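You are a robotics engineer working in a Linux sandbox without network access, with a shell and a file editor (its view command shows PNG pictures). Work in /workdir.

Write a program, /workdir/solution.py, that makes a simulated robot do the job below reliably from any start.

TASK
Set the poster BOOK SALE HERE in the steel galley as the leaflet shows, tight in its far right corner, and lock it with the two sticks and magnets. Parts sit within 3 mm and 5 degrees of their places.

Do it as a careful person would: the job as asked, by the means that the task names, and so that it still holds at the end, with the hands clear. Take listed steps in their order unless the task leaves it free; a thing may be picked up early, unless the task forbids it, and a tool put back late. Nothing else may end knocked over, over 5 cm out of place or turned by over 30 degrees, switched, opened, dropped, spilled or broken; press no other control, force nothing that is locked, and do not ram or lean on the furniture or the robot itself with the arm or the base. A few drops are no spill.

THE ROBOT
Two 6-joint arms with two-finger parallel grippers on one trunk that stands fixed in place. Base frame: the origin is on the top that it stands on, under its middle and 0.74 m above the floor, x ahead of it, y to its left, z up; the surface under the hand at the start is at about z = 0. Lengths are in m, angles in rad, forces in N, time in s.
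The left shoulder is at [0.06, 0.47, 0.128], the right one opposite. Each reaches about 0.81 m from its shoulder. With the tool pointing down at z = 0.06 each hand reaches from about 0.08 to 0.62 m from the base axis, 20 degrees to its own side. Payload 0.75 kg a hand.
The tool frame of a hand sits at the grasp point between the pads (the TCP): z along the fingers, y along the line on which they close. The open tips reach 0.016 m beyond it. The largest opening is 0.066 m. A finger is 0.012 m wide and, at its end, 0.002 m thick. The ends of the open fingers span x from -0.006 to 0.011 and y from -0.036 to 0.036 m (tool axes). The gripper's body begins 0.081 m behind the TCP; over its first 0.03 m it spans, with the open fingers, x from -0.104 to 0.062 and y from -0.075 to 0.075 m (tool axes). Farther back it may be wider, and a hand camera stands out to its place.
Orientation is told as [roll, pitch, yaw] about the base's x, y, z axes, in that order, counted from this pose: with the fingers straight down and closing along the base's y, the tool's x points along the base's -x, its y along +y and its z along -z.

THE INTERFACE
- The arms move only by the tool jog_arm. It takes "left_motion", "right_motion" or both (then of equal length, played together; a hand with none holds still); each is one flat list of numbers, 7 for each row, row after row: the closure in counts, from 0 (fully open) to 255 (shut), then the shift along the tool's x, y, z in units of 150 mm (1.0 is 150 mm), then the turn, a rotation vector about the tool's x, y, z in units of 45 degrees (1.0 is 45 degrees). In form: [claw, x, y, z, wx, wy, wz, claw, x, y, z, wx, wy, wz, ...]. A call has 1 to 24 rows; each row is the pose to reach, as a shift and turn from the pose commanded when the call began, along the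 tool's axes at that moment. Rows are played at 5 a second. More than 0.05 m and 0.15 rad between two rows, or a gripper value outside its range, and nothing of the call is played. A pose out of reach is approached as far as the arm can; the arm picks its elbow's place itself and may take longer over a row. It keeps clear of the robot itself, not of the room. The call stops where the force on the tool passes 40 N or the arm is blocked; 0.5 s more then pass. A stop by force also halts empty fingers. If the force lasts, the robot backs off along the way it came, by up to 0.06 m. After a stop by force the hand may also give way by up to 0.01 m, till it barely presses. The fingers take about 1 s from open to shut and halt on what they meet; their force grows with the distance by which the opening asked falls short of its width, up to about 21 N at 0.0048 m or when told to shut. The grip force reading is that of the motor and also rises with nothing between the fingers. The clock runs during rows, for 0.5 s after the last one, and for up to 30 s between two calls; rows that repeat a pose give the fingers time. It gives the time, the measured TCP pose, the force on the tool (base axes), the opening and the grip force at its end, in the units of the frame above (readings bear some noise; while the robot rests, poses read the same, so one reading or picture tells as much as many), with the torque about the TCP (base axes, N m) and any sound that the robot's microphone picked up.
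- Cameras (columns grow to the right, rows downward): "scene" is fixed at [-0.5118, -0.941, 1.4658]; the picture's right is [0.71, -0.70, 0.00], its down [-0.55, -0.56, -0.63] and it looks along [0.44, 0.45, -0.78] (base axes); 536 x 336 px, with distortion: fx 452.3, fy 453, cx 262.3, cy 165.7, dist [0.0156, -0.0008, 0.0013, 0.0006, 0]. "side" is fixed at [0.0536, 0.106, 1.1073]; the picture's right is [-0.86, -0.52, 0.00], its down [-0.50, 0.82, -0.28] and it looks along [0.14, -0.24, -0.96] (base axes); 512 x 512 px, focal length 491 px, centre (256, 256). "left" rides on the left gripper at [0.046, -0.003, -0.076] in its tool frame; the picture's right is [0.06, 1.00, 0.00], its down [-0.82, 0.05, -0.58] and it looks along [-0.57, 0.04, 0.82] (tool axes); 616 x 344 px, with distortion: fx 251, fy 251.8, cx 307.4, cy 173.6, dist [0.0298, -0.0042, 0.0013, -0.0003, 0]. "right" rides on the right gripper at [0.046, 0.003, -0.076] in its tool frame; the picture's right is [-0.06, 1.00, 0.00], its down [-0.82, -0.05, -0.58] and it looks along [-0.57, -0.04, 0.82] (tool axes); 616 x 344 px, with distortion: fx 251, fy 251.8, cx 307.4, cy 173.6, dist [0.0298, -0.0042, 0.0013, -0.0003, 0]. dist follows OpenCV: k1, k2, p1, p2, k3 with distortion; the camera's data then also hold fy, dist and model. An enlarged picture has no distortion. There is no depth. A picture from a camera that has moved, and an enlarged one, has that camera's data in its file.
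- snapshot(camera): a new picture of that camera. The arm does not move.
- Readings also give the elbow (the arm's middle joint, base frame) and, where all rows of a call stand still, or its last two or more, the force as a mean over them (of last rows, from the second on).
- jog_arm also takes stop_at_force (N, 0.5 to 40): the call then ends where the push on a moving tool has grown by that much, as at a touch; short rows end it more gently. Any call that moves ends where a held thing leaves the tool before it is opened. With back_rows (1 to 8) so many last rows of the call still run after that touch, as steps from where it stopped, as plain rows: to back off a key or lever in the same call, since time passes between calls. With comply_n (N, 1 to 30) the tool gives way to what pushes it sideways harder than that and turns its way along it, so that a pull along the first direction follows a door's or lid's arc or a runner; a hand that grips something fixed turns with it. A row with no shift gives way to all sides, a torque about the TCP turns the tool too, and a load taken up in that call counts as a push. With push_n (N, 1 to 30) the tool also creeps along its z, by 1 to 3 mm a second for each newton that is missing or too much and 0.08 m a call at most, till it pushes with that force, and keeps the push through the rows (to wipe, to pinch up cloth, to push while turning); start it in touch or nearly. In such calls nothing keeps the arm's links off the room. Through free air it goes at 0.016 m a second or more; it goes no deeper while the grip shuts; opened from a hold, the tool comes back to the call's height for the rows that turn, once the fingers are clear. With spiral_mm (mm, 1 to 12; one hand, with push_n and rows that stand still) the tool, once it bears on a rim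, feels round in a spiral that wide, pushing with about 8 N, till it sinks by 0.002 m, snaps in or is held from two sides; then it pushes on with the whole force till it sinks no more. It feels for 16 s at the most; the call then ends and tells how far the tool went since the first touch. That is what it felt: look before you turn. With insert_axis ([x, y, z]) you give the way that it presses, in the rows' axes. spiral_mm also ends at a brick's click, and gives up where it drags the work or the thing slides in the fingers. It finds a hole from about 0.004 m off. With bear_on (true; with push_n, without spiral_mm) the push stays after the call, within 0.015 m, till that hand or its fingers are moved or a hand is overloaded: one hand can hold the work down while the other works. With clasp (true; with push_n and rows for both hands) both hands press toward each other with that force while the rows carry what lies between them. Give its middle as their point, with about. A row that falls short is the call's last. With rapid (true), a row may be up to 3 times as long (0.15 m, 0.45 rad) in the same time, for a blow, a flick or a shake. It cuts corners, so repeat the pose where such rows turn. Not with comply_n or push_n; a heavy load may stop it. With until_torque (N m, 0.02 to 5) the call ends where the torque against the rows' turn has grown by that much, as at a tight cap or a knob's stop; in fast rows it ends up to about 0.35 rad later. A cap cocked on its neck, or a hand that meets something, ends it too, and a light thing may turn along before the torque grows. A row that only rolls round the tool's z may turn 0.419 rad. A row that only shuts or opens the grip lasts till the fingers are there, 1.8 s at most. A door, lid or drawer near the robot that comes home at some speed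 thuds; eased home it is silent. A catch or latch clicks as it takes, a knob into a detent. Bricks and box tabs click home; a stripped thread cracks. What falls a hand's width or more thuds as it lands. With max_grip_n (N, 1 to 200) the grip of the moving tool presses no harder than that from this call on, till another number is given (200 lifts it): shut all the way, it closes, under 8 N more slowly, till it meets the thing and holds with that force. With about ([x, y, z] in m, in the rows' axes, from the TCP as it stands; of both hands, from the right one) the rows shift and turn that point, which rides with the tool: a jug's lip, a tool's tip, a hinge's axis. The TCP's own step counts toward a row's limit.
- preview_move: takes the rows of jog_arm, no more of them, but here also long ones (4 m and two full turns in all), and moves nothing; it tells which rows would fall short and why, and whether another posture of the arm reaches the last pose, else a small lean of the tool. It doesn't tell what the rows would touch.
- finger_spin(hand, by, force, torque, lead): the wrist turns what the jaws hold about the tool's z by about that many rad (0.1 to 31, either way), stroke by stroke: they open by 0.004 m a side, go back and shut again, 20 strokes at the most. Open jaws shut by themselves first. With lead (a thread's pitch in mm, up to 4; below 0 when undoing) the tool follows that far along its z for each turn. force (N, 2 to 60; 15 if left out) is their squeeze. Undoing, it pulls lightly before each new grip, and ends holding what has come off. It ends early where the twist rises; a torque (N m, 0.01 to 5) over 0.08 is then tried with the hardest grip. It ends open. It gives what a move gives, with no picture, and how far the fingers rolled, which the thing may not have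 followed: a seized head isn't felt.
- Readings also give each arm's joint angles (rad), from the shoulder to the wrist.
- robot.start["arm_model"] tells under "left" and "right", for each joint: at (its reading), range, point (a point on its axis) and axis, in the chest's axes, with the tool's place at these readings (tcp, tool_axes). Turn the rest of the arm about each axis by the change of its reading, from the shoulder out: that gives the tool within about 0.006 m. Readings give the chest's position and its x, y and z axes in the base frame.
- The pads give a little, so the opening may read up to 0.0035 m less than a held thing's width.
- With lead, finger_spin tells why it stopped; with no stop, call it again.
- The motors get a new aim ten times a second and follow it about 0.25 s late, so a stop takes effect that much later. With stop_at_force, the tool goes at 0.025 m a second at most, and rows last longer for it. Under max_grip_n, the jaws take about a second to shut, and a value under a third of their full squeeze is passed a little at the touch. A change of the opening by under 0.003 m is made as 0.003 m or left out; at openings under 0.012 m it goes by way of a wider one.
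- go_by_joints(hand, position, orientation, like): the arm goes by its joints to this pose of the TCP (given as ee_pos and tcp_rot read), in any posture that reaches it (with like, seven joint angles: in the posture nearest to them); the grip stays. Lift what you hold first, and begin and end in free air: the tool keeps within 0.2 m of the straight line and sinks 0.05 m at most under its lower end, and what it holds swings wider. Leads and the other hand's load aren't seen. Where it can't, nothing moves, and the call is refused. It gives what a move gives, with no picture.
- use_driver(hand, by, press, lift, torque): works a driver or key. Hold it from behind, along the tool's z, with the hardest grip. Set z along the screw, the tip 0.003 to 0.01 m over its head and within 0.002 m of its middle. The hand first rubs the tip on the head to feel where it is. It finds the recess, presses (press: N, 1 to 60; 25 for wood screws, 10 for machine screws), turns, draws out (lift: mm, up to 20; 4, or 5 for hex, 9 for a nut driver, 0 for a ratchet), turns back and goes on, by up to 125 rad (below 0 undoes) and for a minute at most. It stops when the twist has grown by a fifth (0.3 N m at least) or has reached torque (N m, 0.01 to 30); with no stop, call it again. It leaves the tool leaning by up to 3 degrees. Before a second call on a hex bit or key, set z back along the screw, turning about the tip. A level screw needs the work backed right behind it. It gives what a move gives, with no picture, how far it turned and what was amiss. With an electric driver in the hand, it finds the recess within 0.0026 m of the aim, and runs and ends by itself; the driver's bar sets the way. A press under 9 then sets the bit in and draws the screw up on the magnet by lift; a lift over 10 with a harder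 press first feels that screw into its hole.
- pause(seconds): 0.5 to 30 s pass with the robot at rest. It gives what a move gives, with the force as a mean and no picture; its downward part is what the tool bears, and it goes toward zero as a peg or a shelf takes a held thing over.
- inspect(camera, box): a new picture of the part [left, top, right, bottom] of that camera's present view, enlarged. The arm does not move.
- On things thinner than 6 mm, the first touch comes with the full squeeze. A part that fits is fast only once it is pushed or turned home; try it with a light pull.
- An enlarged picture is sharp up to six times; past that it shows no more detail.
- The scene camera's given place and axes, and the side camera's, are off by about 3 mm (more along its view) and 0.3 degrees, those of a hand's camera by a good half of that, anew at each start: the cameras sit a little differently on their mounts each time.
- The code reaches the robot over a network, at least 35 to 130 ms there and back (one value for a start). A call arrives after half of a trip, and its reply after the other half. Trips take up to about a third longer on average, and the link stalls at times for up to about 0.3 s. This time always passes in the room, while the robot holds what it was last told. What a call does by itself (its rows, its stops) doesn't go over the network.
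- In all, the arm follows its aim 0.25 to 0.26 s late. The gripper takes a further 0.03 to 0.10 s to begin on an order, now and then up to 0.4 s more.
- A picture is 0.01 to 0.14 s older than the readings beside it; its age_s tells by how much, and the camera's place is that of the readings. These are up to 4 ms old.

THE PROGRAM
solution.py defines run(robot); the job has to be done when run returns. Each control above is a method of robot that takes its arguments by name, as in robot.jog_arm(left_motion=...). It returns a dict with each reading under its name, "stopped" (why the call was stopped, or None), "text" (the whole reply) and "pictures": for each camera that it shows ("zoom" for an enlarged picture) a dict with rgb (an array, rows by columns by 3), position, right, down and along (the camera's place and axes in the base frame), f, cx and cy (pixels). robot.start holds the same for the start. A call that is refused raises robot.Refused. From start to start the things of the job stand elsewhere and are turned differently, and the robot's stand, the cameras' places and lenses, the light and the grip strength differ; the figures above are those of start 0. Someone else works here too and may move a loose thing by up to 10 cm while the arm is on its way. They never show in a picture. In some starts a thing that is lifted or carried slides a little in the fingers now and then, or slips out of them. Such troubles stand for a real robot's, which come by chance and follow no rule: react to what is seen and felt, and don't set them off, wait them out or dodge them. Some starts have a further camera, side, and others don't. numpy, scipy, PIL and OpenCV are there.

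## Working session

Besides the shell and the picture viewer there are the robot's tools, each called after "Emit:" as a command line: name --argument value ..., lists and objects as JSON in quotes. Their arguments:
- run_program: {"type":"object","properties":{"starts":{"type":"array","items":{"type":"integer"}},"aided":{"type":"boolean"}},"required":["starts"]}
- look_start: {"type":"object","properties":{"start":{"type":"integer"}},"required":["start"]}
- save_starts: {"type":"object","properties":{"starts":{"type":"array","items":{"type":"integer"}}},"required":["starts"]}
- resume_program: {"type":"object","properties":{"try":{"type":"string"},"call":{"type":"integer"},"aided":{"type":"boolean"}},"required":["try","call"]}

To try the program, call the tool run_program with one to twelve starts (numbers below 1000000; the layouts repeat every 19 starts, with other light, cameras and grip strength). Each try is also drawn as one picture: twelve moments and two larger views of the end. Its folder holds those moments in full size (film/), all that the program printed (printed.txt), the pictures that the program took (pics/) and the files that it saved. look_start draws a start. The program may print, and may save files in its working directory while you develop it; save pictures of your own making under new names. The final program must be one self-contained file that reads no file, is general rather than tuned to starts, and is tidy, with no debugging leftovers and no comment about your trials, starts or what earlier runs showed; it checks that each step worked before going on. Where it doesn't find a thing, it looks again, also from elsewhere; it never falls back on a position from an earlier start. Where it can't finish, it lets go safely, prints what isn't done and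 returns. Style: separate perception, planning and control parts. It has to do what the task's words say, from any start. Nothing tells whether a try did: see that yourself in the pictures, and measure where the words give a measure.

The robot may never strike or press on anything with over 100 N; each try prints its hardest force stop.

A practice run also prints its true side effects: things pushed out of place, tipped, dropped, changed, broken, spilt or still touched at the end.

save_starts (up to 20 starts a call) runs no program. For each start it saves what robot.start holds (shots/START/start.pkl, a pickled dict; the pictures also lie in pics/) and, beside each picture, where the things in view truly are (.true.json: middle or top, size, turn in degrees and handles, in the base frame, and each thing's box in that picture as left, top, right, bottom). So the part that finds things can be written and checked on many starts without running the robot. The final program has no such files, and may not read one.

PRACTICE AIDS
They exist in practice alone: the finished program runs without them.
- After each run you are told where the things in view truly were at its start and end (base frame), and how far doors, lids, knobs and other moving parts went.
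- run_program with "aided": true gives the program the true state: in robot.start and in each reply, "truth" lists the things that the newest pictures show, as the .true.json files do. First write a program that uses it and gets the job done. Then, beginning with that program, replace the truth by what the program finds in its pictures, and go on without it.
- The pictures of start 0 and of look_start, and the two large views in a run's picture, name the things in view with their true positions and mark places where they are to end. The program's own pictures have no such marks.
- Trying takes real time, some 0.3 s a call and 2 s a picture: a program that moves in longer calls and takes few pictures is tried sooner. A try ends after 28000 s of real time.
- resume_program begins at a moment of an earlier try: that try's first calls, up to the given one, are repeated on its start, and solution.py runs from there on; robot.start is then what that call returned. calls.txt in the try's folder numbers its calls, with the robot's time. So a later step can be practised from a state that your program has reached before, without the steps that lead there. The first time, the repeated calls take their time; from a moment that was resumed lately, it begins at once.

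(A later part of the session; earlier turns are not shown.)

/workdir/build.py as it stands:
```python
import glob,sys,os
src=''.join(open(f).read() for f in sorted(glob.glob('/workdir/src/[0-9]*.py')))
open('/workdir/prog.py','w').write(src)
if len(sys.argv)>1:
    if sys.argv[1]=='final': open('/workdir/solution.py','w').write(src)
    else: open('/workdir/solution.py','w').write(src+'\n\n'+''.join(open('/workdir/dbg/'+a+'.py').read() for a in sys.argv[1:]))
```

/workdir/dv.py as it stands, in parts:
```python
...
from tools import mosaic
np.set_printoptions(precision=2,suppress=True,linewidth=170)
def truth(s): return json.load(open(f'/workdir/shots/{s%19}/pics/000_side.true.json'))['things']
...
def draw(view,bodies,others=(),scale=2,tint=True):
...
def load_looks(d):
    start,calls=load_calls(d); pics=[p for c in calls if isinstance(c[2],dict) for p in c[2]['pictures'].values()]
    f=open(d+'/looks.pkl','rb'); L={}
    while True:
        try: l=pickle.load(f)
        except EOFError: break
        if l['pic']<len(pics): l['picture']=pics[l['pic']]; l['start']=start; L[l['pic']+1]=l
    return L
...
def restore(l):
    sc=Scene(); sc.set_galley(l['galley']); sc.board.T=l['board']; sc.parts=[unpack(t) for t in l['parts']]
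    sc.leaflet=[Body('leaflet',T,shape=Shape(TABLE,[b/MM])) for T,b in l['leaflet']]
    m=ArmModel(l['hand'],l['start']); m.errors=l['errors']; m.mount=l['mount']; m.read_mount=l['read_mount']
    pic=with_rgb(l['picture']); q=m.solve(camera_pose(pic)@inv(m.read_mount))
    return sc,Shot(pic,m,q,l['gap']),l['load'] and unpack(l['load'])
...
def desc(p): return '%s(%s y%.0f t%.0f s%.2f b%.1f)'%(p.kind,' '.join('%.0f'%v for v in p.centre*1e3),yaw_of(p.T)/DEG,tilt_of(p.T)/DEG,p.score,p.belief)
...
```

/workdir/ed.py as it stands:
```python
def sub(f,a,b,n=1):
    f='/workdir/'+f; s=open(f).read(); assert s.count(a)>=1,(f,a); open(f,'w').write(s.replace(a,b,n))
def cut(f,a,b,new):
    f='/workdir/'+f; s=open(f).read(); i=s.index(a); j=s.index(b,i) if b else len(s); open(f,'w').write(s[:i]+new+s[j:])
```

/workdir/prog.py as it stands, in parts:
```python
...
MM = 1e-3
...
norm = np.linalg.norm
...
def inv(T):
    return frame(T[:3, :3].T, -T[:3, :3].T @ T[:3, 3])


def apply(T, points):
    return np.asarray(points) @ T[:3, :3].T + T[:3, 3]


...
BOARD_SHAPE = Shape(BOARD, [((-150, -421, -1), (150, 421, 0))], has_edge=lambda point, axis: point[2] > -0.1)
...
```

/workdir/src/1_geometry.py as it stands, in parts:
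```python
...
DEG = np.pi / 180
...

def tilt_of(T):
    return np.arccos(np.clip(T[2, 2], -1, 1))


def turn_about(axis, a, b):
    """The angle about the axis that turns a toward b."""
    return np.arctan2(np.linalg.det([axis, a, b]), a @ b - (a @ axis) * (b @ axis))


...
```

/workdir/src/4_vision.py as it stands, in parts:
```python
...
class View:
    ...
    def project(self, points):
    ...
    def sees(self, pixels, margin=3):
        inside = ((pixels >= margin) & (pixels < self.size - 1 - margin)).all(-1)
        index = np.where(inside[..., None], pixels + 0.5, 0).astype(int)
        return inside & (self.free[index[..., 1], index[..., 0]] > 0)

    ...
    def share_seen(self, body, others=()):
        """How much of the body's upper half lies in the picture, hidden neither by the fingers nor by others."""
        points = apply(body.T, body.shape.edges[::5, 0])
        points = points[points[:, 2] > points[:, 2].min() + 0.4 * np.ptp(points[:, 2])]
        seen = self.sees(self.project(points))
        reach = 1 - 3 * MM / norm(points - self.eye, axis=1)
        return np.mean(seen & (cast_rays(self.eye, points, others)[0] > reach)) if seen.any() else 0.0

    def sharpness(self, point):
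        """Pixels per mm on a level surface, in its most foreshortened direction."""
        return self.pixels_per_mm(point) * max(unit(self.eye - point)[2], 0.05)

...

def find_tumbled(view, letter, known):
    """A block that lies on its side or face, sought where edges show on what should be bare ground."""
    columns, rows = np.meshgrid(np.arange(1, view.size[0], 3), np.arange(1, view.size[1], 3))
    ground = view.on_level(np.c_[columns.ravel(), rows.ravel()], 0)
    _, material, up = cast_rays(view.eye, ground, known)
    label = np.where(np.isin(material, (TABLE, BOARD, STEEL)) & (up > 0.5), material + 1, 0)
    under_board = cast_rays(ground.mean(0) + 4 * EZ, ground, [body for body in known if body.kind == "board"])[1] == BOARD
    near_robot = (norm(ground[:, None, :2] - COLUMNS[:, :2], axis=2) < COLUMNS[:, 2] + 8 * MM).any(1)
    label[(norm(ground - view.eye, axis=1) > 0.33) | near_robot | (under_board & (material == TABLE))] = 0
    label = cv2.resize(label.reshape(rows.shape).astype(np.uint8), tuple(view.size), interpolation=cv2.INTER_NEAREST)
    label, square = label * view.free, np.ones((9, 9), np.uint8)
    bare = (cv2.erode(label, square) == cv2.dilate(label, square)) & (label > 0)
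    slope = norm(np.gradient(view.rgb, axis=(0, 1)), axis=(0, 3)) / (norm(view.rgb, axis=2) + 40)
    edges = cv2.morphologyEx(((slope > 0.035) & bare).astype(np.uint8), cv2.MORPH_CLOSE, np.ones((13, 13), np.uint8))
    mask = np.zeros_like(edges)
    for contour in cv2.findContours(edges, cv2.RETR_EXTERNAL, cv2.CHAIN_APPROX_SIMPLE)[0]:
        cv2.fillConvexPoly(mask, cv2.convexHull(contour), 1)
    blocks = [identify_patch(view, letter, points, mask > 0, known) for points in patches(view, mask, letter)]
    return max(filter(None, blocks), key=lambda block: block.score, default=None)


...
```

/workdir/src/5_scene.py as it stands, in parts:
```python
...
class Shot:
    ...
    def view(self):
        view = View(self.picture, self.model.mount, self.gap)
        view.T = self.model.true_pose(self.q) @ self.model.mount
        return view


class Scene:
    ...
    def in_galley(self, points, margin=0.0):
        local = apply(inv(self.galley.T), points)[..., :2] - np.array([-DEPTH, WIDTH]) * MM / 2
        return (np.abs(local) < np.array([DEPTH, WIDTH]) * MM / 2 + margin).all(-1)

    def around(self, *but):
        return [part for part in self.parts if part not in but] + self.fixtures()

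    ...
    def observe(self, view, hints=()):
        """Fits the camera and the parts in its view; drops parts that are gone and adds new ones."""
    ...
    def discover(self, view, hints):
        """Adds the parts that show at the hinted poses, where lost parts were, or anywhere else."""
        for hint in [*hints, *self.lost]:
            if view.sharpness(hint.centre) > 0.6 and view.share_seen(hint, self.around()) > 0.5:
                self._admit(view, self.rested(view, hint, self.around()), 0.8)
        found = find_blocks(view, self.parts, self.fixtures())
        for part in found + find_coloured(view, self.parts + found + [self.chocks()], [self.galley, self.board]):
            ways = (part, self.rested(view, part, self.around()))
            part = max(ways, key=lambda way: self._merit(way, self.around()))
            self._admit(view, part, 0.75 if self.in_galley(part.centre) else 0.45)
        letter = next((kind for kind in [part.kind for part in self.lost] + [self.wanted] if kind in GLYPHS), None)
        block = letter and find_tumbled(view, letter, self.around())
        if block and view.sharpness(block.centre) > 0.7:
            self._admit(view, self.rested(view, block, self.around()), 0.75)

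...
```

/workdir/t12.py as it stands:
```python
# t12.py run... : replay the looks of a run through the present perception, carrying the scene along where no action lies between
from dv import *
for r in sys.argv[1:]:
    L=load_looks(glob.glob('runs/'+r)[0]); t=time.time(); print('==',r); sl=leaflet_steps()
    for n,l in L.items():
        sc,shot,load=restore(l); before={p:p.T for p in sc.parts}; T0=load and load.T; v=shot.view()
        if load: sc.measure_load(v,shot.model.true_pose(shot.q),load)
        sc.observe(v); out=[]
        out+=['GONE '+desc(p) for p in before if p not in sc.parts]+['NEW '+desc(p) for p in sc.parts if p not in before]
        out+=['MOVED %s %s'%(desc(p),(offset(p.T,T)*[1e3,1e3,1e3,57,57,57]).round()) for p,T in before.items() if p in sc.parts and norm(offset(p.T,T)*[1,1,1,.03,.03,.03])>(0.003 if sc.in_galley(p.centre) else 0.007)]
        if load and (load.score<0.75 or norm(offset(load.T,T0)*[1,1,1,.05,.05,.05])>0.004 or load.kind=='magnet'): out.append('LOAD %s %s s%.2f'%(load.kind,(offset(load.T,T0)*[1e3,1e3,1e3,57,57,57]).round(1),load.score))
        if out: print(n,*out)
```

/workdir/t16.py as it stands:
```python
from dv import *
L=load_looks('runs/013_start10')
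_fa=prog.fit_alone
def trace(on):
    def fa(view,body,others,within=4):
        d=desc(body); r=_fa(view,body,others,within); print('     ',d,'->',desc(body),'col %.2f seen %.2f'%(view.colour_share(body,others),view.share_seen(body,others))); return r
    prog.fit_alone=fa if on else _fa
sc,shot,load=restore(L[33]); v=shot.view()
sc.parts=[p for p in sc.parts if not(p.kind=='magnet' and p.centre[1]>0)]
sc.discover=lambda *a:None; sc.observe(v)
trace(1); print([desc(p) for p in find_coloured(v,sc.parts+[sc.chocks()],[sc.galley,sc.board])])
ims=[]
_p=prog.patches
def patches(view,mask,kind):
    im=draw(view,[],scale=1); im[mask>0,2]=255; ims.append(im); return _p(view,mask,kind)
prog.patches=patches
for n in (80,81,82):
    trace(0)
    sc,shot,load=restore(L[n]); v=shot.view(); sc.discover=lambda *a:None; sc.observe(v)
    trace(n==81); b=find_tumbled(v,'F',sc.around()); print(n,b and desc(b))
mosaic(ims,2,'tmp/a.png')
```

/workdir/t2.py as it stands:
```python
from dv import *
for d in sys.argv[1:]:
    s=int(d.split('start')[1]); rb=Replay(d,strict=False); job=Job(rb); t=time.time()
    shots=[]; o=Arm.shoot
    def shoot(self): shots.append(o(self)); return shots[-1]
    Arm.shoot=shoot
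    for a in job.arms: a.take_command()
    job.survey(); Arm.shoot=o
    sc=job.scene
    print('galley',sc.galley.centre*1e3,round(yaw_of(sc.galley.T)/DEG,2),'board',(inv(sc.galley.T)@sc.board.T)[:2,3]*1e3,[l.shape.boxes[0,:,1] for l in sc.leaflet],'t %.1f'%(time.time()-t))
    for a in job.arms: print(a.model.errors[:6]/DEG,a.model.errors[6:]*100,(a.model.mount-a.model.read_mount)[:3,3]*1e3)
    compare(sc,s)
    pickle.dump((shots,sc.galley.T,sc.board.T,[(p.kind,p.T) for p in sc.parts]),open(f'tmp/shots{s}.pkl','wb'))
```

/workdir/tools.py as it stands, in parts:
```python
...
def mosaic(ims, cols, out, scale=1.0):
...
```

View /workdir/tmp/a.png

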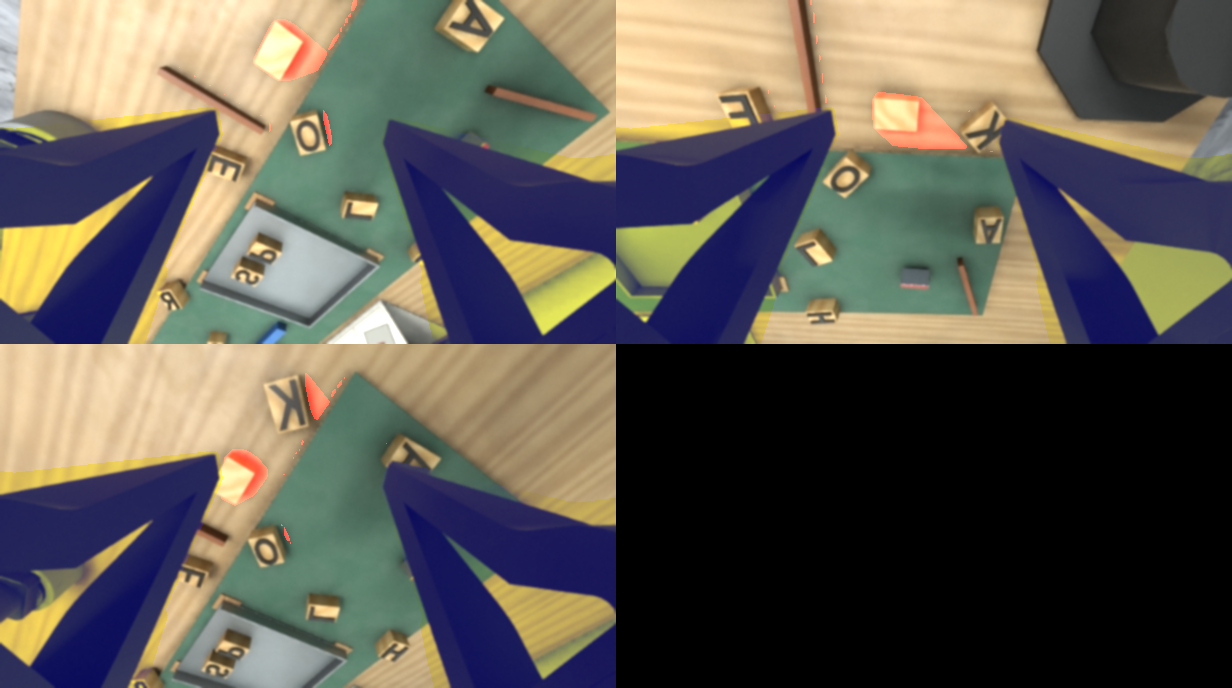

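```bash
cd /workdir; python - <<'E'
from ed import *
f='src/4_vision.py'
cut(f,'    under_board =','    near_robot','''    near_board = (np.abs(apply(inv(board.T), ground)) < BOARD_SHAPE.size / 2 + 10 * MM)[:, :2].all(1)
''')
sub(f,'under_board &','near_board &')
sub(f,'def find_tumbled(view, letter, known):','def find_tumbled(view, letter, known, board):')
sub('src/5_scene.py','find_tumbled(view, letter, self.around())','find_tumbled(view, letter, self.around(), self.board)')
E
sed -i "s/find_tumbled(v,'F',sc.around())/find_tumbled(v,'F',sc.around(),sc.board)/; s/b and desc(b))/b and (desc(b),desc(sc.rested(v,b,sc.around())),v.sharpness(b.centre)))/; s/trace(n==81)/trace(0)/; s/trace(1)/trace(0)/" t16.py; python t16.py
cat > t17.py <<'E'
# t17.py runs... : magnets identified from scratch in every look, against the tracked ones
from dv import *
from multiprocessing import Pool
def one(r):
    L=load_looks(r); out=[]; n_ok=0
    for n,l in L.items():
        sc,shot,load=restore(l); v=shot.view()
        mags=[p for p in sc.parts if p.kind=='magnet' and v.share_seen(p,sc.around(p))>.85 and v.sharpness(p.centre)>.6 and not sc.in_galley(p.centre)]
        if not mags or load: continue
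        disc=sc.discover; sc.discover=lambda *a:None; sc.observe(v); sc.lost.clear()
        sc.parts=[p for p in sc.parts if p not in mags]; before=list(sc.parts); disc(v,[])
        for m in mags:
            c=[p for p in sc.parts if p not in before and p.kind=='magnet' and norm(p.centre-m.centre)<.03]
            if c and c[0].is_tumbled==m.is_tumbled==False and norm(c[0].centre-m.centre)<.005: n_ok+=1
            else: out.append('  %d sharp %.1f %s -> %s'%(n,v.sharpness(m.centre),desc(m),[desc(p) for p in c]))
    return r+' ok %d\n'%n_ok+'\n'.join(out)
with Pool(4) as P:
    for o in P.imap(one,sys.argv[1:]): print(o)
E
nproc; time python t17.py runs/013_start* runs/012_start{5,6,7,8,10,12}
```

```text
['magnet(409 270 20 y88 t110 s0.84 b0.0)']
80 ('F(162 239 12 y-154 t178 s0.96 b0.0)', 'F(162 240 12 y-152 t178 s0.99 b0.0)', np.float64(0.8755599960857123))
81 ('F(162 240 11 y10 t178 s0.96 b0.0)', 'F(162 240 12 y-10 t180 s0.85 b0.0)', np.float64(0.9079866932237209))
82 ('F(168 246 6 y28 t170 s0.56 b0.0)', 'F(167 251 15 y53 t168 s0.58 b0.0)', np.float64(0.8080242846405682))
2
runs/013_start0 ok 2
  33 sharp 1.7 magnet(342 238 23 y91 t82 s0.71 b0.0) -> ['magnet(342 238 23 y93 t82 s0.72 b0.0)']
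  35 sharp 1.1 magnet(340 90 23 y90 t0 s0.86 b0.0) -> []
runs/013_start1 ok 2
  31 sharp 1.5 magnet(460 263 20 y0 t90 s0.71 b0.0) -> ['magnet(460 273 20 y-180 t90 s0.55 b0.0)']
  34 sharp 1.7 magnet(460 261 19 y-1 t107 s0.75 b0.0) -> ['magnet(460 261 20 y-1 t108 s0.79 b0.0)']
  36 sharp 1.2 magnet(161 92 16 y0 t1 s0.95 b0.0) -> ['magnet(168 100 18 y109 t84 s0.66 b0.0)']
  40 sharp 1.0 magnet(161 92 14 y0 t0 s0.23 b0.0) -> ['magnet(163 107 17 y1 t1 s0.82 b0.0)']
runs/013_start10 ok 1
  33 sharp 1.8 magnet(412 275 20 y88 t90 s0.18 b0.0) -> ['magnet(410 270 20 y88 t110 s0.84 b0.0)']
  66 sharp 1.1 magnet(413 270 23 y87 t0 s0.29 b0.0) -> ['magnet(410 269 20 y85 t112 s0.79 b0.0)']
  83 sharp 0.7 magnet(413 274 23 y87 t0 s0.27 b0.0) -> ['magnet(413 269 16 y88 t118 s0.92 b0.0)']
runs/013_start11 ok 2
  29 sharp 1.0 magnet(359 -419 20 y79 t18 s0.66 b0.0) -> []
runs/012_start5 ok 4

runs/012_start6 ok 10

runs/012_start7 ok 7

runs/012_start8 ok 4

runs/012_start10 ok 9

runs/012_start12 ok 6

real	0m53.786s
user	1m38.660s
sys	0m3.419s
```

```bash
cd /workdir; sed -i 's/^np.set_printoptions(precision=2/def tilt_of(T): return np.arccos(np.clip(T[2,2],-1,1))\nnp.set_printoptions(precision=2/' dv.py; python - <<'E'
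from ed import *
cut('src/1_geometry.py','def tilt_of','def turn_about','')
E
python t2.py runs/013_start1 runs/013_start11; python - <<'E'
from dv import *
ims=[]
for s,pt in ((1,[.384,-.489,.012]),(11,[.359,-.419,.02])):
    shots,G,B,parts=pickle.load(open(f'tmp/shots{s}.pkl','rb')); pt=np.array(pt)
    print([ (T[:3,3]*1e3,tilt_of(T)/DEG) for k,T in parts if k=='magnet'])
    vs=[sh.view() for sh in shots]; vs=[v for v in vs if v.sees(v.project(pt),20)]
    for v in sorted(vs,key=lambda v:-v.sharpness(pt))[:4]:
        u=v.project(pt).astype(int); im=draw(v,[],scale=4,tint=False); im=cv2.copyMakeBorder(im,200,200,200,200,0); ims.append(im[u[1]*4:u[1]*4+400,u[0]*4:u[0]*4+400])
for r,n,pt in (('013_start1',36,[.161,.092,.014]),('013_start1',40,[.161,.092,.014]),('013_start0',35,[.34,.09,.02]),('013_start11',29,[.359,-.419,.02])):
    sc,shot,load=restore(load_looks('runs/'+r)[n]); v=shot.view(); u=v.project(np.array(pt)).astype(int)
    im=draw(v,[],scale=2,tint=False); im=cv2.copyMakeBorder(im,200,200,200,200,0); ims.append(im[u[1]*2:u[1]*2+400,u[0]*2:u[0]*2+400])
mosaic(ims,4,'tmp/a.png')
E
```

```text
galley [ 440.09 -126.26   13.  ] 0.21 board [-79.04  96.12] [array([-0.42,  0.03])] t 14.2
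[-0.17  0.05 -0.51  1.64 -0.53  1.49] [ 0.05 -0.09  0.23  0.34  0.22  0.03] [-2.23 -0.84 -0.32]
[ 0.15  0.06  0.09 -2.12  0.68  1.11] [-0.2   0.03 -0.49 -0.04 -0.    0.  ] [-2.24 -1.29  1.88]
1 mean [ 0.48  3.9  -0.4  -0.16] sd [1.31 0.46 0.2  0.58] extra [('magnet', [503, 293, 24], 4), ('F', [334, -188, 21], 0), ('magnet', [384, -489, 9], 113), ('P', [254, 250, 21], 0)]
galley [431.46 -82.1   13.  ] 0.16 board [-79.14  96.45] [array([-0.42,  0.03])] t 15.0
[ 1.09  0.21 -0.39 -2.95  2.36 -2.36] [-0.18 -0.35 -0.37  0.07 -0.13  0.03] [ 1.97  2.17 -0.06]
[ 0.41  0.12 -0.41 -1.44  2.89  2.73] [ 0.   -0.39  0.77  0.26  0.31 -0.01] [ 3.67  0.38 -1.26]
11 mean [-7.73 -1.36 -0.4   0.28] sd [0.86 0.61 0.68 0.49] extra [('F', [325, -143, 21], 0), ('magnet', [443, 410, 23], 0), ('magnet', [357, -418, 20], 18), ('P', [246, 295, 21], 0)]
     O e=[-9.  -1.1 -0.5] dyaw=-0 tilt 0/0 sc 0.96
     MISSING K [0.196, 0.336, 0.017] tilt 24
     strip e=[-9.1 -0.2  1.8] dyaw=0 tilt 1/0 sc 0.98
     E e=[-8.8 -1.9 -0.7] dyaw=0 tilt 1/0 sc 0.95
[(array([503.1 , 293.36,  23.52]), np.float64(3.9745510294244957)), (array([ 384.13, -489.18,    9.29]), np.float64(113.49457019959586))]
[(array([443.09, 409.83,  23.02]), np.float64(0.07565027247967764)), (array([ 356.54, -418.42,   20.31]), np.float64(17.573470252836838))]
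```

View /workdir/tmp/a.png

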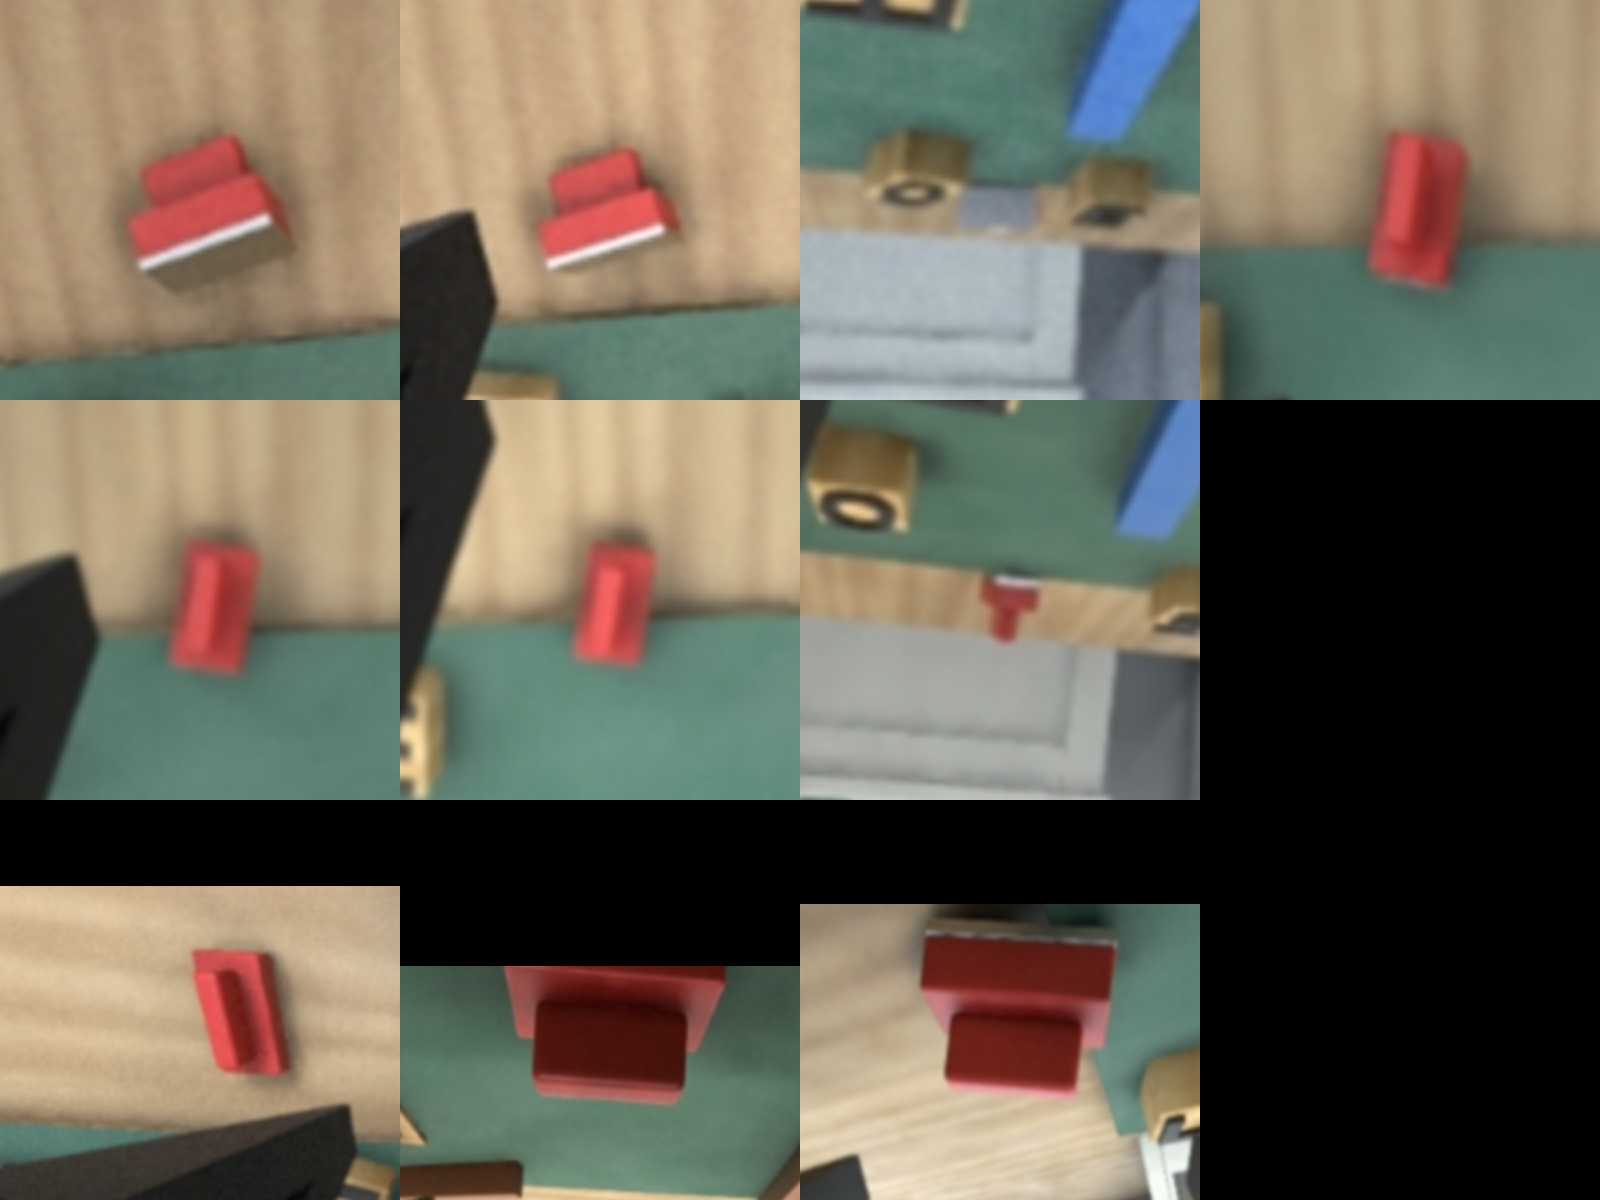

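```bash
cd /workdir; (python t12.py 012_start5 012_start6 012_start7 > tmp/o1.txt &  python t12.py 012_start8 012_start10 012_start12 > tmp/o2.txt; wait); cat tmp/o1.txt tmp/o2.txt | grep "==\|GONE\|NEW" | cut -c1-220; python build.py rec full
```

```text
== 012_start5
29 GONE B(115 -91 12 y161 t0 s0.02 b0.0)
31 NEW B(166 -33 11 y159 t3 s0.92 b0.0)
78 NEW E(317 104 25 y-121 t0 s0.87 b0.0)
== 012_start6
42 NEW O(342 -405 17 y-27 t2 s0.95 b0.0)
129 NEW E(171 59 11 y-125 t0 s0.82 b0.0)
== 012_start7
== 012_start8
== 012_start10
64 NEW O(327 -287 20 y22 t1 s0.93 b0.0)
141 NEW side stick(407 -229 18 y-89 t1 s1.00 b0.0)
== 012_start12
```

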